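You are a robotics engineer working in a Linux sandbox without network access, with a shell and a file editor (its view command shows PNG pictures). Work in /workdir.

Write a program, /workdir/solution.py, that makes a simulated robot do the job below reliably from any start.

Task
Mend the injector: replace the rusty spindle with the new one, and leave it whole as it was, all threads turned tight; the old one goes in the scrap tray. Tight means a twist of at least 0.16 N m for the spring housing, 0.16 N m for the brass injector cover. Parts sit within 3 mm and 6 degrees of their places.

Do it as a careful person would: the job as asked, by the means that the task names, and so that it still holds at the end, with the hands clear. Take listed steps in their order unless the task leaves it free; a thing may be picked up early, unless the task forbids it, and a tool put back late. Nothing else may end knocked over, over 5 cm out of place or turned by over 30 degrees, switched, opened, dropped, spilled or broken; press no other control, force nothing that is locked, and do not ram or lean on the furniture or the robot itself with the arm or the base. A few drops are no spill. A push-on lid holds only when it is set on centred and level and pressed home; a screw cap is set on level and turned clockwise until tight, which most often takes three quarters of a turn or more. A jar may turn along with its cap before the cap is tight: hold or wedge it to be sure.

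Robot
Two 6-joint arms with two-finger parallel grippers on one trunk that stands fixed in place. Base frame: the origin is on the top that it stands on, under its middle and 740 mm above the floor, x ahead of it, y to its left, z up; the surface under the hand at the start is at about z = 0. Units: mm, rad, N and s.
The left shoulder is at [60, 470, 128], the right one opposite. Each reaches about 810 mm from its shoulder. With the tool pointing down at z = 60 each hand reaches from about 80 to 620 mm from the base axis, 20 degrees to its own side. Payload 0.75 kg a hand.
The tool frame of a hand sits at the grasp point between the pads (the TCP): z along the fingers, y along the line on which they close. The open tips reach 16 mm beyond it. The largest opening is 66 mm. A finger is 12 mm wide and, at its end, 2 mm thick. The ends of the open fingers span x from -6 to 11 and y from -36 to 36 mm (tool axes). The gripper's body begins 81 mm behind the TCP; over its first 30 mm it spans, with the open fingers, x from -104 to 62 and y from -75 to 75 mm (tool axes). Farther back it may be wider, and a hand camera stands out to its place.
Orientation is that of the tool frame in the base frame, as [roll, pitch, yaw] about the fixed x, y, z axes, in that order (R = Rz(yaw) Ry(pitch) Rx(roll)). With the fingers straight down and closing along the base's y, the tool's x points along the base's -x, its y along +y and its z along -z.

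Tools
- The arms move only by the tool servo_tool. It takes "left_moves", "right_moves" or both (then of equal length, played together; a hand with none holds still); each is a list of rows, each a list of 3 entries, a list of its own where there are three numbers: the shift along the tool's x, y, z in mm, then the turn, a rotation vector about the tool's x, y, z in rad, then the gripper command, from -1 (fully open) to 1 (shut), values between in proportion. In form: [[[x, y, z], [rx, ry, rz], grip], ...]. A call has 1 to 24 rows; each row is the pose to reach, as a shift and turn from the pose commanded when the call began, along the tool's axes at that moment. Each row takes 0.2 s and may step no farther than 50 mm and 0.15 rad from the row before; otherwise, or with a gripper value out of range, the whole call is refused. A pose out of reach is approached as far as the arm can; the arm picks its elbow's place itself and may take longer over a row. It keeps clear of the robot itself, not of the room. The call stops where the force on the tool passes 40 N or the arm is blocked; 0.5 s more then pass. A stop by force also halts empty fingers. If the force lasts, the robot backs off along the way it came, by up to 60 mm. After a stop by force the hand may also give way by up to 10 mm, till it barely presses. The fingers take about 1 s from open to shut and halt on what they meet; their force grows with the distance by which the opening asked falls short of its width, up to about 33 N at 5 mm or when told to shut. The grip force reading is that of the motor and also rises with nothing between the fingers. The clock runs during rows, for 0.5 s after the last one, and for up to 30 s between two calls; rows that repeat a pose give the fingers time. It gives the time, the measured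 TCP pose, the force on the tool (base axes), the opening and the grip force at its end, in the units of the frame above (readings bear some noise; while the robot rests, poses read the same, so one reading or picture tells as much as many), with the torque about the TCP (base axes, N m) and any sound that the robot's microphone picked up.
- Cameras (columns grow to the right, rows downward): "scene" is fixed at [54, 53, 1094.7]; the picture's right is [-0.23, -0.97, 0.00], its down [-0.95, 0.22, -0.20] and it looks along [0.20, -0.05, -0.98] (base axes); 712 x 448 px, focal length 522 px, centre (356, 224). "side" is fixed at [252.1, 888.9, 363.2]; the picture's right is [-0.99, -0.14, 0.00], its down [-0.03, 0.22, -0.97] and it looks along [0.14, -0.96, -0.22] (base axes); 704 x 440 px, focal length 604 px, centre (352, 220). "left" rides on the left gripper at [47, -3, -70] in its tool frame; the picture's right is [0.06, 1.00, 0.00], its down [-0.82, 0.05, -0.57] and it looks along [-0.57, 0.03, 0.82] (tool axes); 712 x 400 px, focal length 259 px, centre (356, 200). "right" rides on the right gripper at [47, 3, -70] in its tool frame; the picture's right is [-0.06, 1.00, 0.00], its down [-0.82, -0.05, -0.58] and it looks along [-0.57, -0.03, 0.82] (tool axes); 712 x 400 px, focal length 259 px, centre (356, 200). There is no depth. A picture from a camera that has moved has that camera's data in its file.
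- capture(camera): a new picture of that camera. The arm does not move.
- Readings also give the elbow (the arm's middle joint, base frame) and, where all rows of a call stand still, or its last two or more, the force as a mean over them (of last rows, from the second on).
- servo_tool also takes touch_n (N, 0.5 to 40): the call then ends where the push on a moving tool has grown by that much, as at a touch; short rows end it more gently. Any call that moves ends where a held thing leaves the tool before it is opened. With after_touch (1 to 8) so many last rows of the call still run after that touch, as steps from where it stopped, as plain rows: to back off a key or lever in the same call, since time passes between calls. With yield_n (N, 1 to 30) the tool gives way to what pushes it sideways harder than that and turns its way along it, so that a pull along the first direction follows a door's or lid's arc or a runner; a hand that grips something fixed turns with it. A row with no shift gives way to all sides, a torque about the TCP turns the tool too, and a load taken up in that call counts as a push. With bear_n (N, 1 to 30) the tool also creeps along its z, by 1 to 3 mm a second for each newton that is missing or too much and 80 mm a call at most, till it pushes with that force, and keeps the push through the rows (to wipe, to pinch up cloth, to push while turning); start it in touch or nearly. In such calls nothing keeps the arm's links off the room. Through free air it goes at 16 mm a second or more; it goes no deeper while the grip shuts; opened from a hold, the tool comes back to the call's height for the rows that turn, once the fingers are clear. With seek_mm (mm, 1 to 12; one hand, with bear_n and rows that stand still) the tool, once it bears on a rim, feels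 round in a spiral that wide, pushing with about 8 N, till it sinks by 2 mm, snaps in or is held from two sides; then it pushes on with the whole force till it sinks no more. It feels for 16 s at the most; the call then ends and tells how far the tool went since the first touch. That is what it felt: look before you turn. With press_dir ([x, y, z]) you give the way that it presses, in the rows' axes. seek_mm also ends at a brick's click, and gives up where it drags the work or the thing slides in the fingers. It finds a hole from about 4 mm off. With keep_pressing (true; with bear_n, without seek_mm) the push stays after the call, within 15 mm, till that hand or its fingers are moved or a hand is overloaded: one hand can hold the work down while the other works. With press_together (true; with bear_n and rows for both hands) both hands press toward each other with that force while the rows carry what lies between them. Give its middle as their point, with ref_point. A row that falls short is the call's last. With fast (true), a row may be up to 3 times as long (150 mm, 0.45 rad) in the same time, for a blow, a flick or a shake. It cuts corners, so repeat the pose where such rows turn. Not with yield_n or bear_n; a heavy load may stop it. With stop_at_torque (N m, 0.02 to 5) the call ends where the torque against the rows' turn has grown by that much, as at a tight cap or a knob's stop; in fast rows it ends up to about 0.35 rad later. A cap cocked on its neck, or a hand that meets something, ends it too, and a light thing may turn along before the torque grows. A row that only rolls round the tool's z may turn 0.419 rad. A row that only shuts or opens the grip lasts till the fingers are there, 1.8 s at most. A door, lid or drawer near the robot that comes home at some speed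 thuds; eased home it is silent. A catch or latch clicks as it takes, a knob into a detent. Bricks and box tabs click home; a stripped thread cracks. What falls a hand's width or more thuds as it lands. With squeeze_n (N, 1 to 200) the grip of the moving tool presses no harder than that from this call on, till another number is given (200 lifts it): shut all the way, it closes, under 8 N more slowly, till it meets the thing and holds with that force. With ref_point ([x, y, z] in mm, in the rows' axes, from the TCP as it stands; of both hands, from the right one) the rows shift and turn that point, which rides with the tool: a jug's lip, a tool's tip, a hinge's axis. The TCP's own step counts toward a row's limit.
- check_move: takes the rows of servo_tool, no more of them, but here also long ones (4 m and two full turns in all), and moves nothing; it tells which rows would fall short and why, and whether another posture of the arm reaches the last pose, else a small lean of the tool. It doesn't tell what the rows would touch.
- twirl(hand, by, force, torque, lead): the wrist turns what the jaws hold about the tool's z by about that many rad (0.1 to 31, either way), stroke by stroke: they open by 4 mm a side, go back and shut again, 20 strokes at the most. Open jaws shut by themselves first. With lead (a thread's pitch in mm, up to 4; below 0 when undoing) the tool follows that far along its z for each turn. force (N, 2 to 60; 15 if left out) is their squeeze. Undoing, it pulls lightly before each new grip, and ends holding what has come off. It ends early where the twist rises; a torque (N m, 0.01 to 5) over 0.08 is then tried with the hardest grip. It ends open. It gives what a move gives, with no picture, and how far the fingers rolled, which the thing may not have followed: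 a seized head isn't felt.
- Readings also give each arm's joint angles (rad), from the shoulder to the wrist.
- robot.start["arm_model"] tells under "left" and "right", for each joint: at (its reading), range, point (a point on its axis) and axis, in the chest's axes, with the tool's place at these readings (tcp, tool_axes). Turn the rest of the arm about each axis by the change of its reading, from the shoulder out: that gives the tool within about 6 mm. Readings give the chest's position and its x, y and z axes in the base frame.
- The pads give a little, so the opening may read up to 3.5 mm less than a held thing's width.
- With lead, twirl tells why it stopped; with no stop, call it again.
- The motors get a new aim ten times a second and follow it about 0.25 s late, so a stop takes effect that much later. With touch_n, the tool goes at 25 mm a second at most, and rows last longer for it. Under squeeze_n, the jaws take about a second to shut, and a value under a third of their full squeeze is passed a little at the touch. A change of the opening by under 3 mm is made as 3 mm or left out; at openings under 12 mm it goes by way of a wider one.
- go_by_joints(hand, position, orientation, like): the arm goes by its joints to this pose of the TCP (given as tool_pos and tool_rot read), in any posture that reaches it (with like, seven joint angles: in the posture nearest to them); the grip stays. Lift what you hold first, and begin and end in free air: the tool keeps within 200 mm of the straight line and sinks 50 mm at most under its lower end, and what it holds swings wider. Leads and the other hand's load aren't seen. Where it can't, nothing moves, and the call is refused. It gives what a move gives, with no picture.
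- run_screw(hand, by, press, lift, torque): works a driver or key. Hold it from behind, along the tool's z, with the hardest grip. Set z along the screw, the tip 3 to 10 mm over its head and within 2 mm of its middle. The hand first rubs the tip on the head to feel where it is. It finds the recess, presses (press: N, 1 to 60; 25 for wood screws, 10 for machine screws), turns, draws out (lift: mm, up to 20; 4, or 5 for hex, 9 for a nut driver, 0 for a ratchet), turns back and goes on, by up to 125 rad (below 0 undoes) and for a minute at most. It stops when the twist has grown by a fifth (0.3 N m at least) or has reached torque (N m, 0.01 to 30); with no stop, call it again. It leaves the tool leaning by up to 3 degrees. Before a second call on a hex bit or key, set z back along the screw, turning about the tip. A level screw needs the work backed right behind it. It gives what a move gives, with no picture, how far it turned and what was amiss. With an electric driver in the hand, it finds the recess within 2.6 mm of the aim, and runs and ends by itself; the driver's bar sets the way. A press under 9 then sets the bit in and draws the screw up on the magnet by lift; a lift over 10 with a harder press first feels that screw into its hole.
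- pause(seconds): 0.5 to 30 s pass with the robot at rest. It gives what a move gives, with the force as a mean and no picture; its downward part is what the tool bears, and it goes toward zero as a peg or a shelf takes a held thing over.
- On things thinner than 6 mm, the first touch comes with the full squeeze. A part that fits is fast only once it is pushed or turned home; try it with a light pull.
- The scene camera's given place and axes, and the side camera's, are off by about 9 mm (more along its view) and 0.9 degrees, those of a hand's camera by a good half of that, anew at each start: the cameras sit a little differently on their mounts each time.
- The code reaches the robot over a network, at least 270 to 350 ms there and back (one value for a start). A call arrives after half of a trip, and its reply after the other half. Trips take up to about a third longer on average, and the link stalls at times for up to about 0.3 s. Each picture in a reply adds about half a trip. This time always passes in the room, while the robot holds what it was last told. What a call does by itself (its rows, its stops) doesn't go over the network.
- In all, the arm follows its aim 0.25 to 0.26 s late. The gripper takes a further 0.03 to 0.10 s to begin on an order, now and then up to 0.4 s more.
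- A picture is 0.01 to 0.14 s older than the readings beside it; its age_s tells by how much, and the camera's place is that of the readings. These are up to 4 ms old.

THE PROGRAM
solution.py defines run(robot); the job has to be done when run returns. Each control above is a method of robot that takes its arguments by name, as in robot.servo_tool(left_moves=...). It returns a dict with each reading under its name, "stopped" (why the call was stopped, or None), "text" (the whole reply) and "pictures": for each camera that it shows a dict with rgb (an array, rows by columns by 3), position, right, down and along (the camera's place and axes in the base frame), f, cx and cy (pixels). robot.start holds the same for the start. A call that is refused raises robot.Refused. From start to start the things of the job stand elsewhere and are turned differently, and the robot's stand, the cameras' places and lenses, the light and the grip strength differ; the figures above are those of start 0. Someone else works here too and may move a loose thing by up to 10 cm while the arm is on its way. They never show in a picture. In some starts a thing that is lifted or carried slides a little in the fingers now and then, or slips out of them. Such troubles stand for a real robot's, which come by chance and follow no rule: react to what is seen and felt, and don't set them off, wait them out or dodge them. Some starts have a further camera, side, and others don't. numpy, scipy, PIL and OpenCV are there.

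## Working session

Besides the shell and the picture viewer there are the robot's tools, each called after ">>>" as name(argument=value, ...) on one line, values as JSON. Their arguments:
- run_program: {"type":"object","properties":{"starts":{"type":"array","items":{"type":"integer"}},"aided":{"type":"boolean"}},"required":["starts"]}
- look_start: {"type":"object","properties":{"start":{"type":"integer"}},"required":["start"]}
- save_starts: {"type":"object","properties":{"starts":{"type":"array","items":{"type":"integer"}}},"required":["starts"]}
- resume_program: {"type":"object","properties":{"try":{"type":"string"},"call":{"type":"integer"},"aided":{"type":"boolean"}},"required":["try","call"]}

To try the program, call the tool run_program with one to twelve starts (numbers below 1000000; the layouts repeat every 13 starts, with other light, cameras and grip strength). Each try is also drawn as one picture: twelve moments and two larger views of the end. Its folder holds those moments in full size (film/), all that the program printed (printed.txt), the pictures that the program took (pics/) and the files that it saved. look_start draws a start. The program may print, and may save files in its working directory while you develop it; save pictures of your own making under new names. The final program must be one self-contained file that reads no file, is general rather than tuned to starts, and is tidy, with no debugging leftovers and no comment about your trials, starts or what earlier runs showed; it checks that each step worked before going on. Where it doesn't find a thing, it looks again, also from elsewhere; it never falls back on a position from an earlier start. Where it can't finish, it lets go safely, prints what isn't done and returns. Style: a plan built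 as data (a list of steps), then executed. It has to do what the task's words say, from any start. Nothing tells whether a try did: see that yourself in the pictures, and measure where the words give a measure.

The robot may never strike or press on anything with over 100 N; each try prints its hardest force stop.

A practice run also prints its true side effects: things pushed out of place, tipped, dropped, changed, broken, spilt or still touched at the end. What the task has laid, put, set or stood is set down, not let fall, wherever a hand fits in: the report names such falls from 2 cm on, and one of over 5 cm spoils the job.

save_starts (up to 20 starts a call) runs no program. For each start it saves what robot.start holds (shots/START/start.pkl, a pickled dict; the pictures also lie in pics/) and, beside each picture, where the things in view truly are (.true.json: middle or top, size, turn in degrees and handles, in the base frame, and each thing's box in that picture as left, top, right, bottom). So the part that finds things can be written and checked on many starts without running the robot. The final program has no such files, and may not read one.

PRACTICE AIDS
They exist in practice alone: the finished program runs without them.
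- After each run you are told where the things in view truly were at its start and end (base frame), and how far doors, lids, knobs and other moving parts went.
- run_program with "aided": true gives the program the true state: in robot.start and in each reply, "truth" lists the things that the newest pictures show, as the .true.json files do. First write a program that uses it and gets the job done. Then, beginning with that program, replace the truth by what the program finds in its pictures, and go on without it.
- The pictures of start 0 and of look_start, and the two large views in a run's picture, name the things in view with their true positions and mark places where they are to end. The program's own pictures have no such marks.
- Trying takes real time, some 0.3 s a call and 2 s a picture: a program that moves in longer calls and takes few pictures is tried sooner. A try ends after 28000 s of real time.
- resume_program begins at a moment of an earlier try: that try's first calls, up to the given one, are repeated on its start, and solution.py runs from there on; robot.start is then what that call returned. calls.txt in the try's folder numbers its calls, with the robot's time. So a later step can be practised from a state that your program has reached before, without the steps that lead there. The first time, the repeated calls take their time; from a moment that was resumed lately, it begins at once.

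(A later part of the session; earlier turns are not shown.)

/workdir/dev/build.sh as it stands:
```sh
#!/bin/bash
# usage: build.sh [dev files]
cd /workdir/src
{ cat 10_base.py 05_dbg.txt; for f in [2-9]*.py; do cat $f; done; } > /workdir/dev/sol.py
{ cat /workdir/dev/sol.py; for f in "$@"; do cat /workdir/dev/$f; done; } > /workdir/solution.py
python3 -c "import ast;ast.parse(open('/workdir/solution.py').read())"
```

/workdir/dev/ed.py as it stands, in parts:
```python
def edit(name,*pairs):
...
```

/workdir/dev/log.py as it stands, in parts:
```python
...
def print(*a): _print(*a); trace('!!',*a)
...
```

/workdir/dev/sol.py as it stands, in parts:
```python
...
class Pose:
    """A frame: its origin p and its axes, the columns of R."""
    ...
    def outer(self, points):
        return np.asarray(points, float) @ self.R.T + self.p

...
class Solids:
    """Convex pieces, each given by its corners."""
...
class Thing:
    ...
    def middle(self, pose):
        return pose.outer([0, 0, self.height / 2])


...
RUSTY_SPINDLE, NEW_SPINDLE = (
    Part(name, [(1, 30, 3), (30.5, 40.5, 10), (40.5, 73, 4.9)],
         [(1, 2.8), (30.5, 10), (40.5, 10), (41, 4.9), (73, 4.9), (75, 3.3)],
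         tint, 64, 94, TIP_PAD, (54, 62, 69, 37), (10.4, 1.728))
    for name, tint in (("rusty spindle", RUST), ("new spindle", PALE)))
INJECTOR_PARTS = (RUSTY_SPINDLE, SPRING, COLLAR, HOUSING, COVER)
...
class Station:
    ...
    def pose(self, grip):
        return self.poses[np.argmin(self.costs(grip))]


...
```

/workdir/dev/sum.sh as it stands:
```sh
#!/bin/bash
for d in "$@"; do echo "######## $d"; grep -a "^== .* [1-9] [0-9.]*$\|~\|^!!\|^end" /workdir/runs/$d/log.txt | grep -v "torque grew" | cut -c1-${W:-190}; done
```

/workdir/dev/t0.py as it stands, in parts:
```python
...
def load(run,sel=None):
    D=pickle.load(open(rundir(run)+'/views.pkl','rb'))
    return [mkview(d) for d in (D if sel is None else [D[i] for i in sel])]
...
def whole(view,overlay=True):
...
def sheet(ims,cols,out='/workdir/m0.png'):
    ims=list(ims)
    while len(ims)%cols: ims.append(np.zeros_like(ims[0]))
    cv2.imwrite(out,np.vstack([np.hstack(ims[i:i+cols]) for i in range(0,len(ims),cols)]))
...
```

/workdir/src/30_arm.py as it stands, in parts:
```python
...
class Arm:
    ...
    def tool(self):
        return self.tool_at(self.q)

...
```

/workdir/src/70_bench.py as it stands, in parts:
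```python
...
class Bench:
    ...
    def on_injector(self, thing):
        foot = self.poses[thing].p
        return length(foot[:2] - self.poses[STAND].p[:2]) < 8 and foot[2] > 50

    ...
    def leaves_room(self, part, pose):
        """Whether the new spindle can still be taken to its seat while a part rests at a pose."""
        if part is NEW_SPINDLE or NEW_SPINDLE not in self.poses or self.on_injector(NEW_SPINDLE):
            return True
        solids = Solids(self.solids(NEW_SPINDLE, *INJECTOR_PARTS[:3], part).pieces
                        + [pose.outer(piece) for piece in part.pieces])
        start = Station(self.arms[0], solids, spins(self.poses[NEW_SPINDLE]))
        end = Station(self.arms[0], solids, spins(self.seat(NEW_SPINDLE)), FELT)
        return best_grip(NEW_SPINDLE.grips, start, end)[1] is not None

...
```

```bash
cd /workdir && cat src/80_job.py; cat dev/log.py; cat dev/t14.py; cat dev/t0.py; cat dev/ed.py
```

```text
# ---------------------------------------------------------------- the steps of the job

SEATED = 2.5  # a part this near its seat sits on it
STROKE = 1.5  # the wrist turns this far either way
# Twists beyond the friction of the wrist, in N m: where the strokes end, what is aimed at, and what will do.
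STOP_TWIST, FULL_TWIST, LEAST_TWIST = 0.2, 0.33, 0.2


class Job(Bench):
    """Each step can be begun again from wherever a trouble has left it."""

    def find_injector(self):
        for arm in self.arms:
            self.use(arm)
            views, centre = self.survey_views, np.array([300, 0.25 * arm.shoulder[1]])
            for thing in (LEAFLET, TRAY):
                self.search(thing, views, centre, 550)
            solids = self.solids(STAND, COVER)
            guesses = tinted_poses(COVER, [standing(0, 0, COVER.seat)], views, solids, centre, 550, 12)
            guesses += [standing(*pose.p[:2], COVER.seat)
                        for pose in tinted_poses(STAND, STAND.rests, views, solids, centre, 550, 3)]
            cover = best_of(COVER, guesses, views, solids)
            if cover:
                self.poses[COVER] = cover
                guesses = [rest.moved(cover.p * [1, 1, 0]) for rest in STAND.rests]
                stand = best_of(STAND, guesses, views, self.solids(STAND))
                if stand:
                    self.poses[STAND] = stand
                    self.search(BLOCK, views, centre, 550)
                    return
        for arm in self.arms:
            arm.wood = None
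        self.survey_views = []
        raise Trouble("the injector is nowhere to be seen")

    def survey(self):
        """Refine the working arm's calibration round the injector, and map what is there."""
        centre = self.poses[STAND].p
        self.arms.sort(key=lambda arm: length(arm.shoulder - centre))
        self.use(self.arms[0])
        views = [view for view in self.survey_views if view.arm is self.arm]
        views += self.look_around(centre + 60 * EZ, 180, 7, 50)
        for yaw in YAWS[::8]:
            views += self.look_around(centre + 140 * heading(yaw + 1.5), 105, 1)
        if not calibrate(self.arm, views):
            raise Trouble("the close views of the bench do not agree")
        self.survey_views = views
        for thing in list(self.poses):
            if not self.refit(thing, views, 4):
                self.search(thing, views, centre, 550)
        for thing in (LEAFLET, TRAY, BLOCK, NEW_SPINDLE):
            if thing not in self.poses:
                self.search(thing, views, centre * [1, 0.5, 0], 330)
        for part in INJECTOR_PARTS:
            self.poses[part] = self.seat(part, part.seat)
        self.bare = bare_places(views, centre)

    def lay_ready(self, part):
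        """Make sure that a new part lies where the working arm can take it to its seat."""
        self.bring_near(part, spins(self.seat(part)), self.arms[0], INJECTOR_PARTS)
        self.use(self.arms[0])
        self.inspect(part)

    # -- threads

    def ready_to_turn(self, part):
        """Bring the fingers round a threaded part; tells the grip and the wrist angles that bound a stroke."""
        arm, height = self.arms[0], part.holds[0]
        self.use(arm)
        self.inspect(part)
        pad = self.poses[part].outer([0, 0, height])
        x, y, _ = pad - arm.shoulder
        leans = [about_z(np.arctan2(y, x)) @ turn(EX * lean) @ DOWN for lean in sorted(spread(0.13, 0.005), key=abs)]
        tools = [Pose(pad - R @ part.pad, R) for R in leans]
        tool = next((tool for tool in tools if within_limits(arm.joints(tool) * [1.002, 1, 1, 1, 1, 1])), None)
        if not tool:
            raise Trouble(f"the {part.name} is out of reach")
        grip = part.grips[0]
        self.reach_round(part, tool, grip)
        space = Space(arm, self.solids(part), grip.opening)
        blocked = [angle for angle in spread(STROKE, 0.25) if space.gaps(np.r_[arm.q[:5], angle]).min() < 0]
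        low = max([-STROKE] + [angle + 0.25 for angle in blocked if angle < 0])
        high = min([STROKE] + [angle - 0.25 for angle in blocked if angle >= 0])
        if high - low < 0.5:
            raise Trouble(f"the hand has no room to turn the {part.name}")
        return grip, low, high

    def unscrew(self, part):
        """Undo a threaded part stroke by stroke, till a light pull lifts it off."""
        grip, low, high = self.ready_to_turn(part)
        arm, turned, needed = self.arm, 0.0, 2 * np.pi * THREAD_TURNS
        while turned < 2 * needed:
            arm.roll(high)
            self.close_on(part, grip)
            stopped = arm.roll(low, **({"stop_at_torque": 0.4} if turned else {}))
            turned += max(high - arm.q[5], 0.5)
            trace("stroke", turned, stopped, arm.twist(), arm.tool.p)
            if stopped or turned > needed + 0.3:
                before = arm.tool
                arm.glide(before.moved(20 * EZ), 4, free=False)
                trace("pull", arm.tool.p - before.p)
                if arm.tool.p[2] > before.p[2] + 6:
                    self.part, self.bias = part, np.zeros(3)
                    self.grip = Grip(part.held(part.holds[0] - THREAD_LENGTH, 0), grip.width)
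                    self.rise()
                    return self.measure()
                arm.glide(before, 4, free=False)
            arm.grip(grip.opening)
        raise Trouble(f"the {part.name} does not come off")

    def draw_tight(self, high, friction):
        """Turn on in small steps till the twist is full; tells whether the thread has taken enough."""
        arm, twists = self.arm, [0.0, 0.0]
        while arm.q[5] < high and twists[-1] < FULL_TWIST and len(twists) < 40:
            arm.roll(arm.q[5] + arm.lag[5] + 0.025)
            twists.append(-arm.twist() - friction)
            trace("snug", arm.q[5], arm.lag[5], twists[-1])
        return sorted(twists)[-2] > LEAST_TWIST

    def tighten(self, part):
        """Screw a part down stroke by stroke till it stops, then draw it up tight."""
        self.find(part)
        if self.part or not self.on_injector(part):
            self.fit(part)
        grip, low, high = self.ready_to_turn(part)
        arm, turned, stopped, tight, frictions = self.arm, 0.0, None, False, [0.1]
        while not tight and turned < 4 * np.pi * THREAD_TURNS:
            arm.roll(low)
            self.close_on(part, grip)
            if stopped:
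                stopped, tight = None, self.draw_tight(high, np.median(frictions))
            else:
                stopped = arm.roll(high, 0.15, stop_at_torque=STOP_TWIST)
                frictions += [] if stopped else [-arm.twist()]
            turned += max(arm.q[5] - low, 1.0)
            trace("stroke", turned, stopped, arm.twist(), arm.tool.p)
            arm.grip(grip.opening)
        self.rise()
        if not tight:
            self.take(part, spins(self.seat(part)))
            raise Trouble(f"the thread of the {part.name} does not take")
        self.poses[part] = self.seat(part, part.seat)
        self.inspect(part)
        if abs(self.poses[part].p[2] - part.seat) > 2.5:
            raise Trouble(f"the {part.name} is not screwed home")

    # -- parts off and on

    def set_aside(self, part):
        """Take a part off the injector and stand it on a free place."""
        self.find(part)
        if not self.part and self.on_injector(part):
            self.use(self.arms[0])
            if part.threaded:
                self.unscrew(part)
            else:
                self.take(part, self.parking(part, part.grips[0]))
        if self.part:
            self.park()

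    def tray_poses(self, part):
        floor = np.r_[self.poses[TRAY].p[:2], TRAY_FLOOR]
        return [part.resting(floor, about_z(yaw) @ about_y(tip)) for yaw in YAWS for tip in (-1.2, 1.2)]

    def in_tray(self, part):
        return np.all(np.abs(self.poses[TRAY].inner(part.middle(self.poses[part]))) < [59, 44, 28])

    def draw_out(self, part):
        """Take a part that is to be scrapped off the injector."""
        self.find(TRAY)
        self.find(part)
        if not self.part and self.on_injector(part):
            self.fetch(part, self.tray_poses(part), self.arms)

    def scrap(self, part):
        """Lay a part in the scrap tray."""
        self.find(TRAY)
        self.find(part)
        if self.part or not self.in_tray(part):
            self.fetch(part, self.tray_poses(part), self.arms)
            self.inspect(TRAY)
            self.set_down(self.tray_poses(part), TRAY)
            self.lose(part)
            if not self.search(part, self.inspect(TRAY), self.last_seen[part], 150) or not self.in_tray(part):
                raise Trouble(f"the {part.name} is not in the tray")
        self.lose(part)

    def fit(self, part):
        """Slide a part onto the injector's axis till it rests on its seat."""
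        seat = self.seat(part)
        self.find(part)
        if self.part or length(self.poses[part].p - seat.p) > SEATED:
            self.fetch(part, spins(seat), self.arms[:1])
            self.slide_on(part, self.carry(spins(seat)))
        self.inspect(part)
        if length(self.poses[part].p - seat.p) > SEATED:
            raise Trouble(f"the {part.name} does not sit on its seat")

    def slide_on(self, part, seat):
        arm, rest = self.arm, seat.p[2]

        def at(height):
            return self.tool_for(seat.moved((height - rest) * EZ))

        arm.glide(at(part.mouth + 7), 6)
        self.measure()
        arm.settle(at(part.mouth + 3), self.grip.hold.p)
        trace("aligned", part.name, arm.tool.outer(self.grip.hold.p) - seat.p)
        for height in np.arange(rest + 7, part.mouth - 3, 10)[::-1]:
            arm.glide(at(height), 2, free=False)
            trace("  want", height, arm.tool.outer(self.grip.hold.p) - seat.p * [1, 1, 0])
            if arm.tool.p[2] > at(height).p[2] + 8:
                break
        else:
            if part.threaded:
                arm.settle(at(rest + 7), self.grip.hold.p, along=3.0, tries=3)
                trace("  at thread", arm.tool.outer(self.grip.hold.p) - seat.p)
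            arm.lower(at(rest), 2)
        self.measure()
        pose = self.poses[part]
        trace("inserted", part.name, pose.p - seat.p, pose.axis)
        if pose.p[2] > min(rest + 8, part.mouth - 4) or length(part.middle(pose) - part.middle(seat)) > 9:
            raise Trouble(f"the {part.name} did not slide on")
        self.let_go()
        self.poses[part] = seat
        self.rise()

    # -- getting clear

    def get_clear(self):
        """After a trouble: free the fingers unless they carry a part, lift the hand, and shun what it was after."""
        if self.aim:
            self.arm.shunned.append(self.aim)
            self.aim = None
        self.arm.grip(self.arm.opening)
        self.drop_if_gone()
        if not self.part and self.arm.opening == 0:
            self.arm.grip(self.arm.width + PLAY)
        self.rise()

    def empty_hand(self):
        self.get_clear()
        if self.part:
            self.park()


# ---------------------------------------------------------------- the plan

@dataclass
class Step:
    """A step of the plan.  The steps after a vital one cannot be done without it."""
    title: str
    action: callable
    things: tuple = ()
    vital: bool = True


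PLAN = [
    Step("find the injector", Job.find_injector),
    Step("survey the bench round it", Job.survey),
    Step("lay the new spindle ready", Job.lay_ready, (NEW_SPINDLE,)),
    Step("unscrew the cover and set it aside", Job.set_aside, (COVER,)),
    Step("unscrew the spring housing and set it aside", Job.set_aside, (HOUSING,)),
    Step("set the collar aside", Job.set_aside, (COLLAR,)),
    Step("set the spring aside", Job.set_aside, (SPRING,)),
    Step("draw the rusty spindle out", Job.draw_out, (RUSTY_SPINDLE,)),
    Step("lay the rusty spindle in the scrap tray", Job.scrap, (RUSTY_SPINDLE,), vital=False),
    Step("fit the new spindle", Job.fit, (NEW_SPINDLE,)),
    Step("fit the spring", Job.fit, (SPRING,)),
    Step("fit the collar", Job.fit, (COLLAR,)),
    Step("fit the spring housing", Job.fit, (HOUSING,)),
    Step("tighten the spring housing", Job.tighten, (HOUSING,)),
    Step("fit the cover", Job.fit, (COVER,)),
    Step("tighten the cover", Job.tighten, (COVER,)),
]
LET_GO = Step("put down what the hand holds", Job.empty_hand)
WITHDRAW = Step("withdraw the hand", Job.go_home)
ATTEMPTS = 7


def run(robot):
    job = Job(robot)

    def done(step):
        for attempt in range(ATTEMPTS):
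            try:
                trace("==", step.title, attempt, job.arm.reply["clock"])
                if attempt:
                    job.get_clear()
                step.action(job, *step.things)
                return True
            except (Trouble, robot.Refused) as trouble:
                print(f"Trouble in the step '{step.title}': {trouble}")
        return False

    undone = []
    for index, step in enumerate(PLAN):
        if not done(step):
            undone.append(step)
            if not done(LET_GO) or step.vital:
                undone += PLAN[index + 1:]
                break
    if not done(WITHDRAW):
        undone.append(WITHDRAW)
    print("Not done: " + "; ".join(step.title for step in undone) if undone else "The injector is mended.")


# ---- dev logging
VIEWS=[]; _T={}; _TAG=['']; _LOG=open('log.txt','w')
def trace(*a):
    s=' '.join([('%.2f'%x if isinstance(x,float) else str(x)) for x in a])
    if a[0]=='==': _TAG[0]=a[1]
    if a[0] in ('aligned','inserted','closed','down') and a[1] in _T:
        t=_T[a[1]]; s+=' | true %s tilt %s'%(np.array(t['centre'])-_T.get('axis',0),t['tilt'])
    _LOG.write(s+'\n'); _LOG.flush()
_print=print
def print(*a): _print(*a); trace('!!',*a)
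def TRUTH(reply): return {t['name']:t for t in reply.get('truth',[]) if 'centre' in t and t['name'] not in ('carton','wax tin')}
_read=Arm.read
def _rd(self,reply):
    _read(self,reply)
    T=TRUTH(reply)
    if 'axis' not in _T and COVER.name in T: _T['axis']=np.array(T[COVER.name]['centre'])*[1,1,0]
    job=_JOB[0] if _JOB else None
    for n,t in T.items():
        if n in _T and length(np.array(t['centre'])-_T[n]['centre'])>3 and not (job and job.part and job.part.name==n):
            trace('   ~moved',reply['clock'],n,_T[n]['centre'],'->',t['centre'],t['tilt'],'tool',self.tool.p)
        _T[n]=t
    ex=[l for l in reply.get('text','').split('\n') if l and not l.startswith(('right','chest','left','clock'))]
    F=reply.get(self.side+'_ft_force')
    if F is not None and length(np.array(F))>25: trace('   ~force',reply['clock'],F,self.tool.p)
    if reply.get('stopped') or any('sound' in l or 'heard' in l for l in ex): trace('   ~reply',reply.get('clock'),reply.get('stopped'),ex)
Arm.read=_rd
_look=Arm.look
def _lk(self):
    v=_look(self); J=_JOB[0]
    VIEWS.append(dict(tag=_TAG[0],rgb=cv2.imencode('.jpg',v.rgb,[1,97,cv2.IMWRITE_JPEG_SAMPLING_FACTOR,cv2.IMWRITE_JPEG_SAMPLING_FACTOR_444])[1],f=v.f,q=v.q,w=self.width,truth=dict(_T),clock=self.reply['clock'],
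        poses={t.name:(p.p,p.R) for t,p in J.poses.items()},held=None if not J.part else (J.part.name,J.grip.hold.p,J.grip.hold.R),side=self.side))
    trace('   [view %d]'%(len(VIEWS)-1))
    return v
Arm.look=_lk
_JOB=[]; _init=Job.__init__
def _in(self,robot): _init(self,robot); _JOB.append(self)
Job.__init__=_in
_run=run
def run(robot):
    try: _run(robot)
    finally:
        import resource
        trace('end',_JOB[0].arm.reply['clock'],_time.time()-_T0,'cpu',_time.process_time(),'MB',resource.getrusage(0).ru_maxrss//1024)
        for d in VIEWS:
            a=[a for a in _JOB[0].arms if a.side==d['side']][0]; c,t=a.camera_at(d['q']),a.tool_at(d['q'])
            d.update(cam=(c.p,c.R),tool=(t.p,t.R),wood=a.wood,errors=a.errors)
        _pickle.dump(VIEWS,open('views.pkl','wb'))
cv2.setNumThreads(1)
import ctypes as _ct
    for _n in ('scipy_openblas_set_num_threads64_','scipy_openblas_set_num_threads'):
        if hasattr(_ct.CDLL(_l),_n): getattr(_ct.CDLL(_l),_n)(1)
from t0 import *
sol.trace=lambda *a:None
for run in sys.argv[1:]:
    V=load(run); v=[x for x in V if x.tag.startswith('unscrew')][0]
    j=jobat(v); S=[x for x in V if x.tag.startswith('survey')]; j.bare=bare_places(S,j.poses[STAND].p)
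    class Stop(Exception): pass
    def use(arm): j.arm=arm
    def take(part,goals): print('  relay by',j.arm.side,'to',part.middle(goals[0]),goals[0].axis)
    def sd(goals): j.poses[NEW_SPINDLE]=goals[0]
    j.use,j.take,j.set_down=use,take,sd
    t=time.time(); j.bring_near(NEW_SPINDLE,spins(j.seat(NEW_SPINDLE)),j.arms[0],INJECTOR_PARTS); j.arm=j.arms[0]
    out=[run,'%.1fs'%(time.time()-t)]
    for p in INJECTOR_PARTS[:0:-1]:
        t=time.time(); g=j.parking(p,p.grips[0]); c=Station(j.arm,j.solids(p),g,FELT).cost(p.grips[0]); j.poses[p]=g[0]; out+=[g[0].p.round()[:2],'c%.1f %.1fs'%(c,time.time()-t)]
    so=j.solids(RUSTY_SPINDLE); c,g=best_grip(RUSTY_SPINDLE.grips,Station(j.arm,so,spins(j.poses[RUSTY_SPINDLE])),Station(j.arm,so,j.tray_poses(RUSTY_SPINDLE),FELT)); out+=['rusty %.1f'%c]
    del j.poses[RUSTY_SPINDLE]
    so=j.solids(NEW_SPINDLE); c,g=best_grip(NEW_SPINDLE.grips,Station(j.arm,so,spins(j.poses[NEW_SPINDLE])),Station(j.arm,so,spins(j.seat(NEW_SPINDLE)),FELT)); out+=['new %.1f'%c]
    print(*out)
import sys,pickle,time,numpy as np,cv2
sys.path.insert(0,'/workdir/dev')
from sol import *
import sol
class A: pass
THINGS={t.name:t for t in (STAND,TRAY,BLOCK,LEAFLET,COVER,HOUSING,COLLAR,SPRING,RUSTY_SPINDLE,NEW_SPINDLE)}
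def mkview(d):
    rgb=d['rgb'] if d['rgb'].ndim==3 else cv2.imdecode(d['rgb'],1)
    v=View(dict(rgb=rgb,f=d['f'],cx=rgb.shape[1]/2,cy=rgb.shape[0]/2),Pose(*d['cam']))
    v.tool=Pose(*d['tool']); v.hide_fingers(d['w']); v.tag=d['tag']; v.truth=d['truth']; v.w=d['w']; v.q=d['q']; v.d=d
    v.arm=A(); v.arm.wood=d.get('wood'); v.poses={THINGS[n]:Pose(*p) for n,p in (d.get('poses') or {}).items()}
    return v
def rundir(run):
    import glob
    return run if '/' in run else '/workdir/runs/'+run
def load(run,sel=None):
    D=pickle.load(open(rundir(run)+'/views.pkl','rb'))
    return [mkview(d) for d in (D if sel is None else [D[i] for i in sel])]
class FakeRobot:
    def __init__(s): s.start=pickle.load(open('/workdir/shots/0/start.pkl','rb'))
def jobat(v):
    j=Job(FakeRobot()); j.arm=[a for a in j.arms if a.side==v.d['side']][0]
    j.arm.errors=v.d['errors']; j.arm.wood=v.d['wood']; j.arm.q=v.q; j.poses=dict(v.poses); j.arm.width=j.arm.opening=v.w
    if v.d['held']: j.part=THINGS[v.d['held'][0]]; j.grip=Grip(Pose(*v.d['held'][1:]),v.w+1)
    return j
NOTHING=Solids([drum(1,-900,-890)])
def crop(view,items,centre,half=60,sc=4,flip=True):
    c=np.round(view.project(np.array(centre,float))).astype(int)
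    M=np.array([[sc,0,-(c[0]-half)*sc],[0,sc,-(c[1]-half)*sc]],float)
    im=cv2.warpAffine(view.rgb[...,::-1].copy(),M,(int(2*half*sc),int(2*half*sc)),flags=cv2.INTER_CUBIC)
    for k,(s,p) in enumerate(items):
        _,px,_=traced(getattr(s,'shape',s),p,view,NOTHING)
        for u in px@M[:,:2].T+M[:,2]: cv2.circle(im,(int(round(u[0])),int(round(u[1]))),1,[(0,255,0),(255,0,255),(255,255,0),(0,0,255)][k%4],-1)
    return im[::-1,::-1].copy() if flip else im
def whole(view,overlay=True):
    im=view.rgb[...,::-1].copy()
    P=dict(view.poses)
    if view.d.get('held'): P[THINGS[view.d['held'][0]]]=view.tool@Pose(*view.d['held'][1:])
    if overlay:
        for t,p in P.items():
            S=Solids([drum(1,-900,-890)]+[pp.outer(c) for tt,pp in P.items() if tt is not t for c in tt.pieces])
            for u in traced(t.shape,p,view,S)[1][::2]: im[int(round(u[1])),int(round(u[0]))]=(0,255,0)
    return im[::-1,::-1].copy()
def sheet(ims,cols,out='/workdir/m0.png'):
    ims=list(ims)
    while len(ims)%cols: ims.append(np.zeros_like(ims[0]))
    cv2.imwrite(out,np.vstack([np.hstack(ims[i:i+cols]) for i in range(0,len(ims),cols)]))
def label(im,t):
    cv2.putText(im,str(t),(4,14),0,0.45,(0,255,255),1); return im
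def edit(name,*pairs):
    p='/workdir/src/'+name; s=open(p).read()
    for a,b in zip(pairs[::2],pairs[1::2]):
        if isinstance(a,tuple):
            i=s.index(a[0]); j=s.index(a[1],i+1) if a[1] else len(s); s=s[:i]+b+s[j:]
        else:
            assert s.count(a)==1,(s.count(a),a); s=s.replace(a,b)
    open(p,'w').write(s)
```

```bash
cd /workdir/dev && cat > e_tmp.py <<'EOF'
from ed import edit
edit('70_bench.py',
'''        solids = Solids(self.solids(NEW_SPINDLE, *INJECTOR_PARTS[:3], part).pieces
                        + [pose.outer(piece) for piece in part.pieces])
''',
'''        mounted = [other for other in INJECTOR_PARTS if other in self.poses and self.on_injector(other)]
        solids = Solids(self.solids(NEW_SPINDLE, part, *mounted).pieces + [pose.outer(piece) for piece in part.pieces])
''')
EOF
python3 e_tmp.py && ./build.sh log.py && ls ../runs | tail -30 && cd /workdir/dev && timeout 500 python3 t14.py $(ls ../runs | grep -E "^(019|020)_" | head -12)
```

```text
012_start8
012_start9
013_start0
014_start0
015_start0
016_start0
016_start3
017_start1
017_start10
017_start11
017_start12
017_start2
017_start3
017_start4
017_start5
017_start6
017_start7
017_start8
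017_start9
018_start1
018_start11
018_start12
018_start3
018_start4
018_start5
018_start6
018_start7
018_start8
019_start1
020_start1Traceback (most recent call last):
  File "/workdir/dev/t14.py", line 4, in <module>
    V=load(run); v=[x for x in V if x.tag.startswith('unscrew')][0]
  File "/workdir/dev/t0.py", line 17, in load
    D=pickle.load(open(rundir(run)+'/views.pkl','rb'))
                  ~~~~^^^^^^^^^^^^^^^^^^^^^^^^^^^^^^^
FileNotFoundError: [Errno 2] No such file or directory: '/workdir/runs/019_start1/views.pkl'
```

```bash
cd /workdir/dev && timeout 550 python3 t14.py 017_start10 018_start11 018_start12 018_start3 018_start4 018_start6; df -h /workdir | tail -1
```

```text
017_start10 0.3s [334. 128.] c0.1 1.1s [334. 238.] c0.0 1.1s [274.  88.] c4.1 0.9s [324. 338.] c1.7 1.0s rusty 6.5 new 4.0
018_start11 0.1s [296. 340.] c0.0 0.5s [336. 260.] c0.3 0.5s [136. 200.] c4.9 0.5s [346. 170.] c1.7 0.4s rusty 6.1 new 17.9
018_start12 0.1s [474. 197.] c0.1 1.4s [344. 347.] c0.1 1.4s [454. 287.] c3.5 1.3s [214. 217.] c1.7 1.1s rusty 5.6 new 29.4
018_start3 0.6s [197. 290.] c0.2 1.1s [217. 220.] c0.3 1.1s [117. 270.] c5.2 0.9s [247. 350.] c2.3 1.0s rusty 7.8 new 7.4
018_start4 0.4s [157. 320.] c0.1 1.0s [357.   0.] c0.1 1.0s [217.  90.] c4.2 0.9s [317. -40.] c3.5 0.8s rusty 7.3 new 6.2
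  relay by right to [346.71 177.3   10.4 ] [-0.   -0.99 -0.16]
018_start6 4.4s [197.  67.] c1.2 1.1s [347. 427.] c0.1 1.1s [147. 167.] c5.2 0.8s [287. 347.] c1.7 0.8s rusty 5.9 new 13.1
/dev/vda        252G  3.6G   78G   5% /
```

>>> run_program(starts=[4,6,10,12,24,16,13,14], aided=true)

```text
start 4: the program ran to its end; ended at 1396 s after 674 calls; force stops 0; side effects: none; picture: runs/021_start4/film.png
truly, at the start (base frame, mm): new spindle middle [142.0, 124.0, 38.0], turned -27.0 degrees; brass injector cover middle [140.0, 200.0, 114.0], turned -90.0 degrees; scrap tray top [230.0, -20.0, 4.0], turned -90.0 degrees; leaflet middle [320.0, 292.0, 133.0], turned -78.0 degrees; wax tin middle [527.0, -411.0, 23.0], turned -83.0 degrees; carton middle [540.0, -290.0, 45.0], turned -90.0 degrees
truly, at the end (base frame, mm): new spindle middle [140.0, 200.0, 102.0], turned -13.0 degrees; brass injector cover middle [140.0, 200.0, 114.0], turned -58.0 degrees; rusty spindle middle [238.0, -17.0, 14.0], turned 116.0 degrees; scrap tray top [230.0, -20.0, 4.0], turned -90.0 degrees; leaflet middle [320.0, 292.0, 133.0], turned -78.0 degrees; wax tin middle [527.0, -411.0, 23.0], turned -83.0 degrees; carton middle [540.0, -290.0, 45.0], turned -90.0 degrees
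The injector is mended.

start 6: the program ran to its end; ended at 283 s after 118 calls; force stops 0; side effects: inj spindle is still touched; picture: runs/021_start6/film.png
truly, at the start (base frame, mm): new spindle middle [96.0, -139.0, 10.0], turned 114.0 degrees; brass injector cover middle [240.0, 200.0, 114.0], turned -90.0 degrees; scrap tray top [315.0, 52.0, 4.0], turned 72.0 degrees; leaflet middle [552.0, 183.0, 133.0], turned -85.0 degrees
truly, at the end (base frame, mm): new spindle middle [305.0, -477.0, 308.0], turned -152.0 degrees; brass injector cover middle [240.0, 200.0, 114.0], turned -90.0 degrees; scrap tray top [315.0, 52.0, 4.0], turned 72.0 degrees; leaflet middle [552.0, 183.0, 133.0], turned -85.0 degrees
Trouble in the step 'lay the new spindle ready': the rows must be a list of 1 to 24 entries
Trouble in the step 'lay the new spindle ready': there is no free place for the new spindle
Trouble in the step 'lay the new spindle ready': there is no free place for the new spindle
Trouble in the step 'lay the new spindle ready': there is no free place for the new spindle
Trouble in the step 'lay the new spindle ready': there is no free place for the new spindle
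Trouble in the step 'lay the new spindle ready': there is no free place for the new spindle
Trouble in the step 'lay the new spindle ready': there is no free place for the new spindle
Trouble in the step 'put down what the hand holds': there is no free place for the new spindle
Trouble in the step 'put down what the hand holds': there is no free place for the new spindle
Trouble in the step 'put down what the hand holds': there is no free place for the new spindle
Trouble in the step 'put down what the hand holds': there is no free place for the new spindle
Trouble in the step 'put down what the hand holds': there is no free place for the new spindle
Trouble in the step 'put down what the hand holds': there is no free place for the new spindle
Trouble in the step 'put down what the hand holds': there is no free place for the new spindle
Not done: lay the new spindle ready; unscrew the cover and set it aside; unscrew the spring housing and set it aside; set the collar aside; set the spring aside; draw the rusty spindle out; lay the rusty spindle in the scrap tray; fit the new spindle; fit the spring; fit the collar; fit the spring housing; tighten the spring housing; fit the cover; tighten the cover

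start 10: the program ran to its end; ended at 1389 s after 637 calls; force stops 0; side effects: none; picture: runs/021_start10/film.png
truly, at the start (base frame, mm): new spindle middle [184.0, 276.0, 38.0], turned 72.0 degrees; brass injector cover middle [190.0, 200.0, 114.0], turned -90.0 degrees; scrap tray top [280.0, -20.0, 4.0], turned -90.0 degrees; wax tin middle [577.0, -411.0, 23.0], turned -83.0 degrees; leaflet middle [531.0, 187.0, 133.0], turned -83.0 degrees; carton middle [590.0, -290.0, 45.0], turned -90.0 degrees
truly, at the end (base frame, mm): new spindle middle [190.0, 200.0, 102.0], turned -91.0 degrees; brass injector cover middle [190.0, 200.0, 114.0], turned -65.0 degrees; rusty spindle middle [282.0, -13.0, 14.0], turned 160.0 degrees; scrap tray top [280.0, -20.0, 4.0], turned -90.0 degrees; wax tin middle [577.0, -411.0, 23.0], turned -83.0 degrees; leaflet middle [531.0, 187.0, 133.0], turned -83.0 degrees; carton middle [590.0, -290.0, 45.0], turned -90.0 degrees
The injector is mended.

start 12: the program ran to its end; ended at 1392 s after 660 calls; force stops 0; side effects: none; picture: runs/021_start12/film.png
truly, at the start (base frame, mm): new spindle middle [146.0, 56.0, 10.0], turned -104.0 degrees; brass injector cover middle [340.0, 200.0, 114.0], turned -90.0 degrees; scrap tray top [430.0, -20.0, 4.0], turned -90.0 degrees; spindle block middle [244.0, 43.0, 15.0], turned -102.0 degrees; leaflet middle [633.0, 289.0, 133.0], turned -74.0 degrees
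truly, at the end (base frame, mm): new spindle middle [340.0, 200.0, 102.0], turned 115.0 degrees; brass injector cover middle [340.0, 200.0, 114.0], turned -68.0 degrees; rusty spindle middle [443.0, -11.0, 14.0], turned 35.0 degrees; scrap tray top [430.0, -20.0, 4.0], turned -90.0 degrees; spindle block middle [244.0, 43.0, 15.0], turned -102.0 degrees; leaflet middle [633.0, 289.0, 133.0], turned -74.0 degrees
The injector is mended.

start 24: the program ran to its end; ended at 1438 s after 668 calls; force stops 0; side effects: none; picture: runs/021_start24/film.png
truly, at the start (base frame, mm): new spindle middle [242.0, 69.0, 10.0], turned 172.0 degrees; brass injector cover middle [240.0, 200.0, 114.0], turned -90.0 degrees; scrap tray top [330.0, -20.0, 4.0], turned -90.0 degrees; leaflet middle [465.0, 301.0, 133.0], turned -83.0 degrees; wax tin middle [627.0, -411.0, 23.0], turned -83.0 degrees
truly, at the end (base frame, mm): new spindle middle [240.0, 200.0, 102.0], turned 30.0 degrees; brass injector cover middle [240.0, 200.0, 114.0], turned -108.0 degrees; rusty spindle middle [329.0, -15.0, 14.0], turned 153.0 degrees; scrap tray top [330.0, -20.0, 4.0], turned -90.0 degrees; leaflet middle [465.0, 301.0, 133.0], turned -83.0 degrees; wax tin middle [627.0, -411.0, 23.0], turned -83.0 degrees
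Trouble in the step 'fit the cover': the brass injector cover is not where it was
The injector is mended.

start 16: the program ran to its end; ended at 1333 s after 627 calls; force stops 0; side effects: none; picture: runs/021_start16/film.png
truly, at the start (base frame, mm): new spindle middle [156.0, 72.0, 38.0], turned 33.0 degrees; brass injector cover middle [140.0, 150.0, 114.0], turned -90.0 degrees; scrap tray top [230.0, -70.0, 4.0], turned -90.0 degrees; leaflet middle [386.0, 277.0, 133.0], turned -105.0 degrees; carton middle [526.0, 680.0, 23.0], turned -85.0 degrees; wax tin middle [527.0, -461.0, 23.0], turned -83.0 degrees; carton middle [540.0, -340.0, 45.0], turned -90.0 degrees; paraffin tin middle [543.0, 807.0, 60.0], turned -90.0 degrees
truly, at the end (base frame, mm): brass injector cover middle [140.0, 150.0, 114.0], turned -65.0 degrees; rusty spindle middle [231.0, -68.0, 14.0], turned 172.0 degrees; scrap tray top [230.0, -70.0, 4.0], turned -90.0 degrees; leaflet middle [386.0, 277.0, 133.0], turned -105.0 degrees; carton middle [526.0, 680.0, 23.0], turned -85.0 degrees; wax tin middle [527.0, -461.0, 23.0], turned -83.0 degrees; carton middle [540.0, -340.0, 45.0], turned -90.0 degrees; paraffin tin middle [543.0, 807.0, 60.0], turned -90.0 degrees
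The injector is mended.

start 13: the program ran to its end; ended at 1427 s after 647 calls; force stops 0; side effects: none; picture: runs/021_start13/film.png
truly, at the start (base frame, mm): new spindle middle [286.0, 129.0, 38.0], turned 158.0 degrees; brass injector cover middle [340.0, 200.0, 114.0], turned -90.0 degrees; scrap tray top [430.0, -20.0, 4.0], turned -90.0 degrees
truly, at the end (base frame, mm): new spindle middle [340.0, 200.0, 102.0], turned 98.0 degrees; brass injector cover middle [340.0, 200.0, 114.0], turned -62.0 degrees; rusty spindle middle [428.0, -13.0, 14.0], turned 173.0 degrees; scrap tray top [430.0, -20.0, 4.0], turned -90.0 degrees
The injector is mended.

start 14: the program ran to its end; ended at 1352 s after 632 calls; force stops 0; side effects: none; picture: runs/021_start14/film.png
truly, at the start (base frame, mm): new spindle middle [268.0, 126.0, 38.0], turned -62.0 degrees; brass injector cover middle [240.0, 200.0, 114.0], turned -90.0 degrees; scrap tray top [330.0, -20.0, 4.0], turned -90.0 degrees; leaflet middle [450.0, 304.0, 133.0], turned -76.0 degrees; wax tin middle [627.0, -411.0, 23.0], turned -83.0 degrees
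truly, at the end (base frame, mm): brass injector cover middle [240.0, 200.0, 114.0], turned -57.0 degrees; rusty spindle middle [322.0, -13.0, 14.0], turned 162.0 degrees; scrap tray top [330.0, -20.0, 4.0], turned -90.0 degrees; leaflet middle [450.0, 304.0, 133.0], turned -76.0 degrees
The injector is mended.
```

```bash
cd /workdir && dev/sum.sh 021_start4 021_start10 021_start12 021_start24 021_start16 021_start13 021_start14; echo; tail -60 runs/021_start6/log.txt | cut -c1-200 | head -40; tail -8 runs/021_start6/calls.txt | cut -c1-300
```

```text
######## 021_start4
   ~moved 222.90 brass injector cover [140.0, 200.0, 119.0] -> [140.0, 201.0, 133.0] 2 tool [136.92 201.13 148.18]
   ~moved 354.90 spring housing [140.0, 199.0, 121.0] -> [140.0, 198.0, 139.0] 1 tool [137.55 198.56 153.77]
   ~moved 598.30 rusty spindle [231.0, -20.0, 19.0] -> [238.0, -17.0, 14.0] 98 tool [236.78  -3.94  35.92]
!! The injector is mended.
end 1396.30 611.80 cpu 65.82 MB 322
######## 021_start10
   ~moved 224.60 brass injector cover [190.0, 200.0, 119.0] -> [189.0, 202.0, 134.0] 1 tool [183.25 198.96 149.48]
   ~moved 353.50 spring housing [190.0, 200.0, 121.0] -> [189.0, 200.0, 137.0] 1 tool [183.27 198.01 146.95]
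   ~moved 604.00 rusty spindle [279.0, -20.0, 20.0] -> [282.0, -13.0, 14.0] 99 tool [276.41  -6.57  36.75]
!! The injector is mended.
end 1388.70 607.79 cpu 68.37 MB 311
######## 021_start12
   ~moved 229.50 brass injector cover [341.0, 199.0, 119.0] -> [342.0, 201.0, 132.0] 2 tool [345.11 196.07 152.47]
   ~moved 364.60 spring housing [340.0, 199.0, 121.0] -> [340.0, 200.0, 134.0] 2 tool [344.17 197.07 146.18]
   ~moved 611.50 rusty spindle [434.0, -19.0, 21.0] -> [443.0, -12.0, 14.0] 96 tool [436.06  -2.77  36.89]
!! The injector is mended.
end 1392.20 608.66 cpu 66.33 MB 333
######## 021_start24
   ~moved 234.10 brass injector cover [240.0, 201.0, 119.0] -> [239.0, 202.0, 135.0] 1 tool [244.13 202.75 158.18]
   ~moved 365.60 spring housing [241.0, 201.0, 121.0] -> [239.0, 203.0, 138.0] 2 tool [244.   203.72 154.32]
   ~moved 609.30 rusty spindle [328.0, -20.0, 17.0] -> [329.0, -15.0, 14.0] 98 tool [339.9    1.36  31.79]
   ~moved 1158.20 brass injector cover [290.0, 340.0, 40.0] -> [300.0, 390.0, 40.0] 0 tool [295.68 338.71 115.74]
!! Trouble in the step 'fit the cover': the brass injector cover is not where it was
== fit the cover 1 1171.40
!! The injector is mended.
end 1437.80 618.23 cpu 66.56 MB 327
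######## 021_start16
   ~moved 225.30 brass injector cover [140.0, 150.0, 119.0] -> [139.0, 152.0, 136.0] 1 tool [127.75 142.19 160.27]
   ~moved 346.50 spring housing [139.0, 149.0, 121.0] -> [136.0, 147.0, 139.0] 4 tool [127.66 137.72 146.63]
   ~moved 501.40 blue pressure spring [369.0, -35.0, 16.0] -> [370.0, -37.0, 13.0] 0 tool [352.57 -54.    28.01]
   ~moved 580.90 rusty spindle [231.0, -76.0, 19.0] -> [231.0, -68.0, 14.0] 99 tool [215.17 -69.31  34.29]
   ~moved 845.00 bronze spring collar [140.0, 150.0, 137.0] -> [138.0, 150.0, 141.0] 2 tool [126.87 138.03 155.74]
   ~moved 846.50 bronze spring collar [138.0, 150.0, 141.0] -> [140.0, 150.0, 136.0] 0 tool [126.76 137.88 156.  ]
!! The injector is mended.
end 1332.90 588.23 cpu 63.27 MB 325
######## 021_start13
   ~moved 232.60 brass injector cover [340.0, 200.0, 119.0] -> [339.0, 200.0, 131.0] 2 tool [345.48 205.31 145.17]
   ~moved 362.60 spring housing [340.0, 199.0, 121.0] -> [338.0, 201.0, 134.0] 2 tool [344.95 205.83 142.75]
   ~moved 613.10 rusty spindle [432.0, -22.0, 20.0] -> [428.0, -13.0, 14.0] 98 tool [440.41   3.21  35.9 ]
!! The injector is mended.
end 1426.90 615.23 cpu 70.03 MB 327
######## 021_start14
   ~moved 236.40 brass injector cover [240.0, 199.0, 119.0] -> [238.0, 200.0, 133.0] 2 tool [233.18 188.46 151.82]
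   ~moved 363.80 spring housing [240.0, 200.0, 121.0] -> [240.0, 201.0, 136.0] 2 tool [233.71 188.92 144.85]
   ~moved 591.40 rusty spindle [329.0, -21.0, 18.0] -> [324.0, -13.0, 14.0] 99 tool [322.77 -14.86  35.18]
!! The injector is mended.
end 1351.50 573.36 cpu 61.29 MB 321

   [view 26]
   [view 27]
   [view 28]
   [view 29]
   [view 30]
   [view 31]
calibrate 209 10589 0.30 [ 15.45   3.89 -12.17 -79.37 -10.96 -40.43   2.59  -0.06  -1.41   7.37  -4.16   3.92  -9.18  -2.09 -12.51   2.91]
   [view 32]
   [view 33]
   [view 34]
refit new spindle [  69.85 -108.73   17.34] [0.98 1.62 0.29] 0.66 986
notice leaflet 0.61 32
notice scrap tray 0.71 119
notice spindle block 0.85 213
notice new spindle 0.65 987
  way right 5.20 7.38 [ 1.02  0.03  2.53  1.32  0.66 -2.13]
   [view 35]
refit new spindle [  69.87 -109.     17.29] [ 0.02 -0.26 -0.05] 0.68 303
   [view 36]
refit new spindle [  69.33 -109.     17.21] [-0.53 -0.01 -0.08] 0.71 269
closed new spindle 9.00 | true [-146. -339.   10.] tilt 98
   [view 37]
measure new spindle [-42.02   1.07  38.71] [-0.97  0.89 -0.  ] [0.67, 0.66] 127
bias new spindle [ 0.18  0.01 -0.28] [0.96 1.61 0.29]
   [view 38]
measure new spindle [-41.52   1.23  38.27] [-0.42  0.25  0.  ] [0.65, 0.64] 114
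   [view 39]
measure new spindle [-41.24   0.77  38.47] [0.49 0.38 0.  ] [0.7, 0.7] 110
   [view 40]
measure new spindle [-29.88   0.55  53.92] [-0.13 24.44 -0.  ] [0.57, 0.63] 54
!! Trouble in the step 'lay the new spindle ready': the rows must be a list of 1 to 24 entries
== lay the new spindle ready 1 215.50
!! Trouble in the step 'lay the new spindle ready': there is no free place for the new spindle
== lay the new spindle ready 2 223.70
!! Trouble in the step 'lay the new spindle ready': there is no free place for the new spindle
== lay the new spindle ready 3 226.90
!! Trouble in the step 'lay the new spindle ready': there is no free place for the new spindle
== lay the new spindle ready 4 230.30
!! Trouble in the step 'lay the new spindle ready': there is no free place for the new spindle
== lay the new spindle ready 5 233.60
110 260.3 s servo_tool
111 261.7 s servo_tool
112 265.0 s servo_tool
113 266.2 s servo_tool
114 269.6 s servo_tool
115 270.9 s servo_tool
116 278.0 s servo_tool
117 283.0 s servo_tool
```

View /workdir/runs/021_start6/film.png

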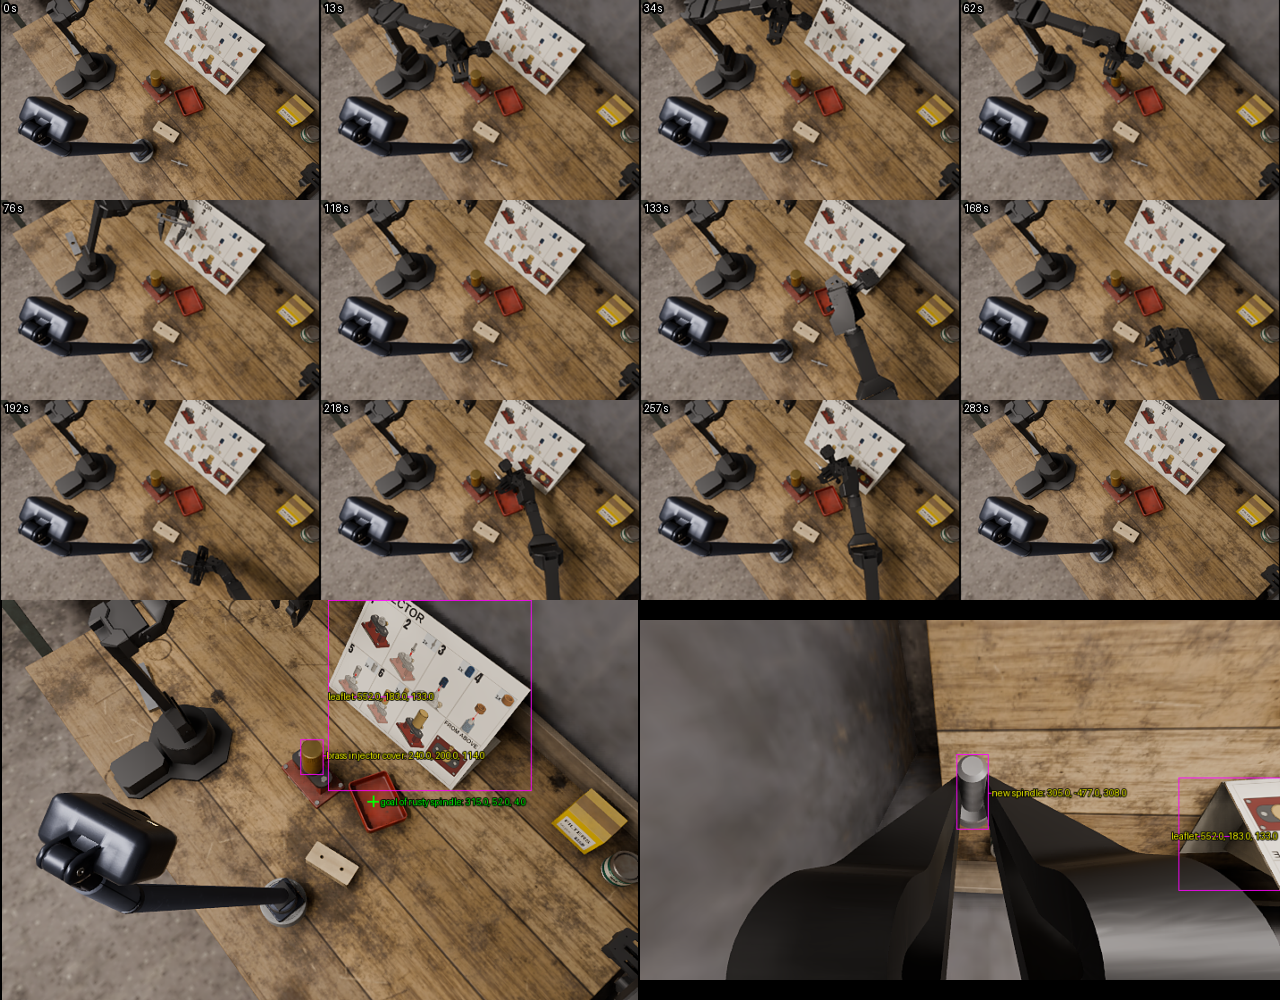

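```bash
cd /workdir/dev && cat show.py && python3 - <<'EOF'
from t0 import *
V=load('021_start6')
for i in (36,37,38,39,40):
    v=V[i]; print(i, v.d['clock'], v.truth['new spindle'], v.tool.p, v.tool.R[:,2], v.q)
    if v.d['held']: print('   believed', NEW_SPINDLE.middle(v.tool@Pose(*v.d['held'][1:])), (v.tool@Pose(*v.d['held'][1:])).axis)
sheet([whole(V[i]) for i in (37,38,39,40)],2)
EOF
grep -a relay ../runs/021_start6/log.txt
```

```text
from t0 import *
ids=[int(a) for a in sys.argv[2:]]
V=load(sys.argv[1],ids)
sheet([label(whole(v),f'{i} {v.tag} {v.d["clock"]}') for i,v in zip(ids,V)],2 if len(V)<7 else 3)
36 196.8 {'name': 'new spindle', 'centre': [96.0, -139.0, 10.0], 'size': [20.0, 20.0, 75.0], 'yaw': 114.0, 'tilt': 99, 'foot_top_z': [-5.0, 26.0]} [  98.27 -157.56   20.45] [-0.35  0.53 -0.77] [ 1.02  0.03  2.53  1.34  0.66 -2.15]
37 201.5 {'name': 'new spindle', 'centre': [94.0, -139.0, 10.0], 'size': [20.0, 20.0, 75.0], 'yaw': 66.0, 'tilt': 98, 'foot_top_z': [-7.0, 27.0]} [  99.74 -157.36   20.36] [-0.34  0.53 -0.78] [ 1.02  0.03  2.53  1.34  0.65 -2.13]
   believed [  88.45 -139.39   12.21] [ 0.52 -0.84 -0.16]
38 206.1 {'name': 'new spindle', 'centre': [95.0, -142.0, 113.0], 'size': [20.0, 20.0, 75.0], 'yaw': 64.0, 'tilt': 97, 'foot_top_z': [96.0, 129.0]} [ 100.32 -160.44  123.42] [-0.33  0.53 -0.78] [ 1.02 -0.29  2.4   0.9   0.88 -1.55]
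   believed [  89.08 -143.68  114.15] [ 0.53 -0.84 -0.14]
39 212.2 {'name': 'new spindle', 'centre': [359.0, 173.0, 100.0], 'size': [20.0, 20.0, 75.0], 'yaw': 32.0, 'tilt': 98, 'foot_top_z': [83.0, 117.0]} [355.68 149.16 109.3 ] [ 0.02  0.63 -0.78] [ 1.    0.93  0.62  0.47  1.03 -0.61]
   believed [355.29 168.41 100.49] [ 0.   -0.99 -0.14]
40 215.5 {'name': 'new spindle', 'centre': [361.0, 174.0, 14.0], 'size': [20.0, 20.0, 75.0], 'yaw': 34.0, 'tilt': 98, 'foot_top_z': [-3.0, 32.0]} [357.35 149.83  22.62] [ 0.01  0.64 -0.77] [ 0.99  0.99  0.79  0.56  0.81 -0.75]
   believed [357.15 169.02  13.89] [-0.   -0.99 -0.14]
relay right [356.28 204.79  16.27] [-0.   -0.99 -0.16] 30.92
```

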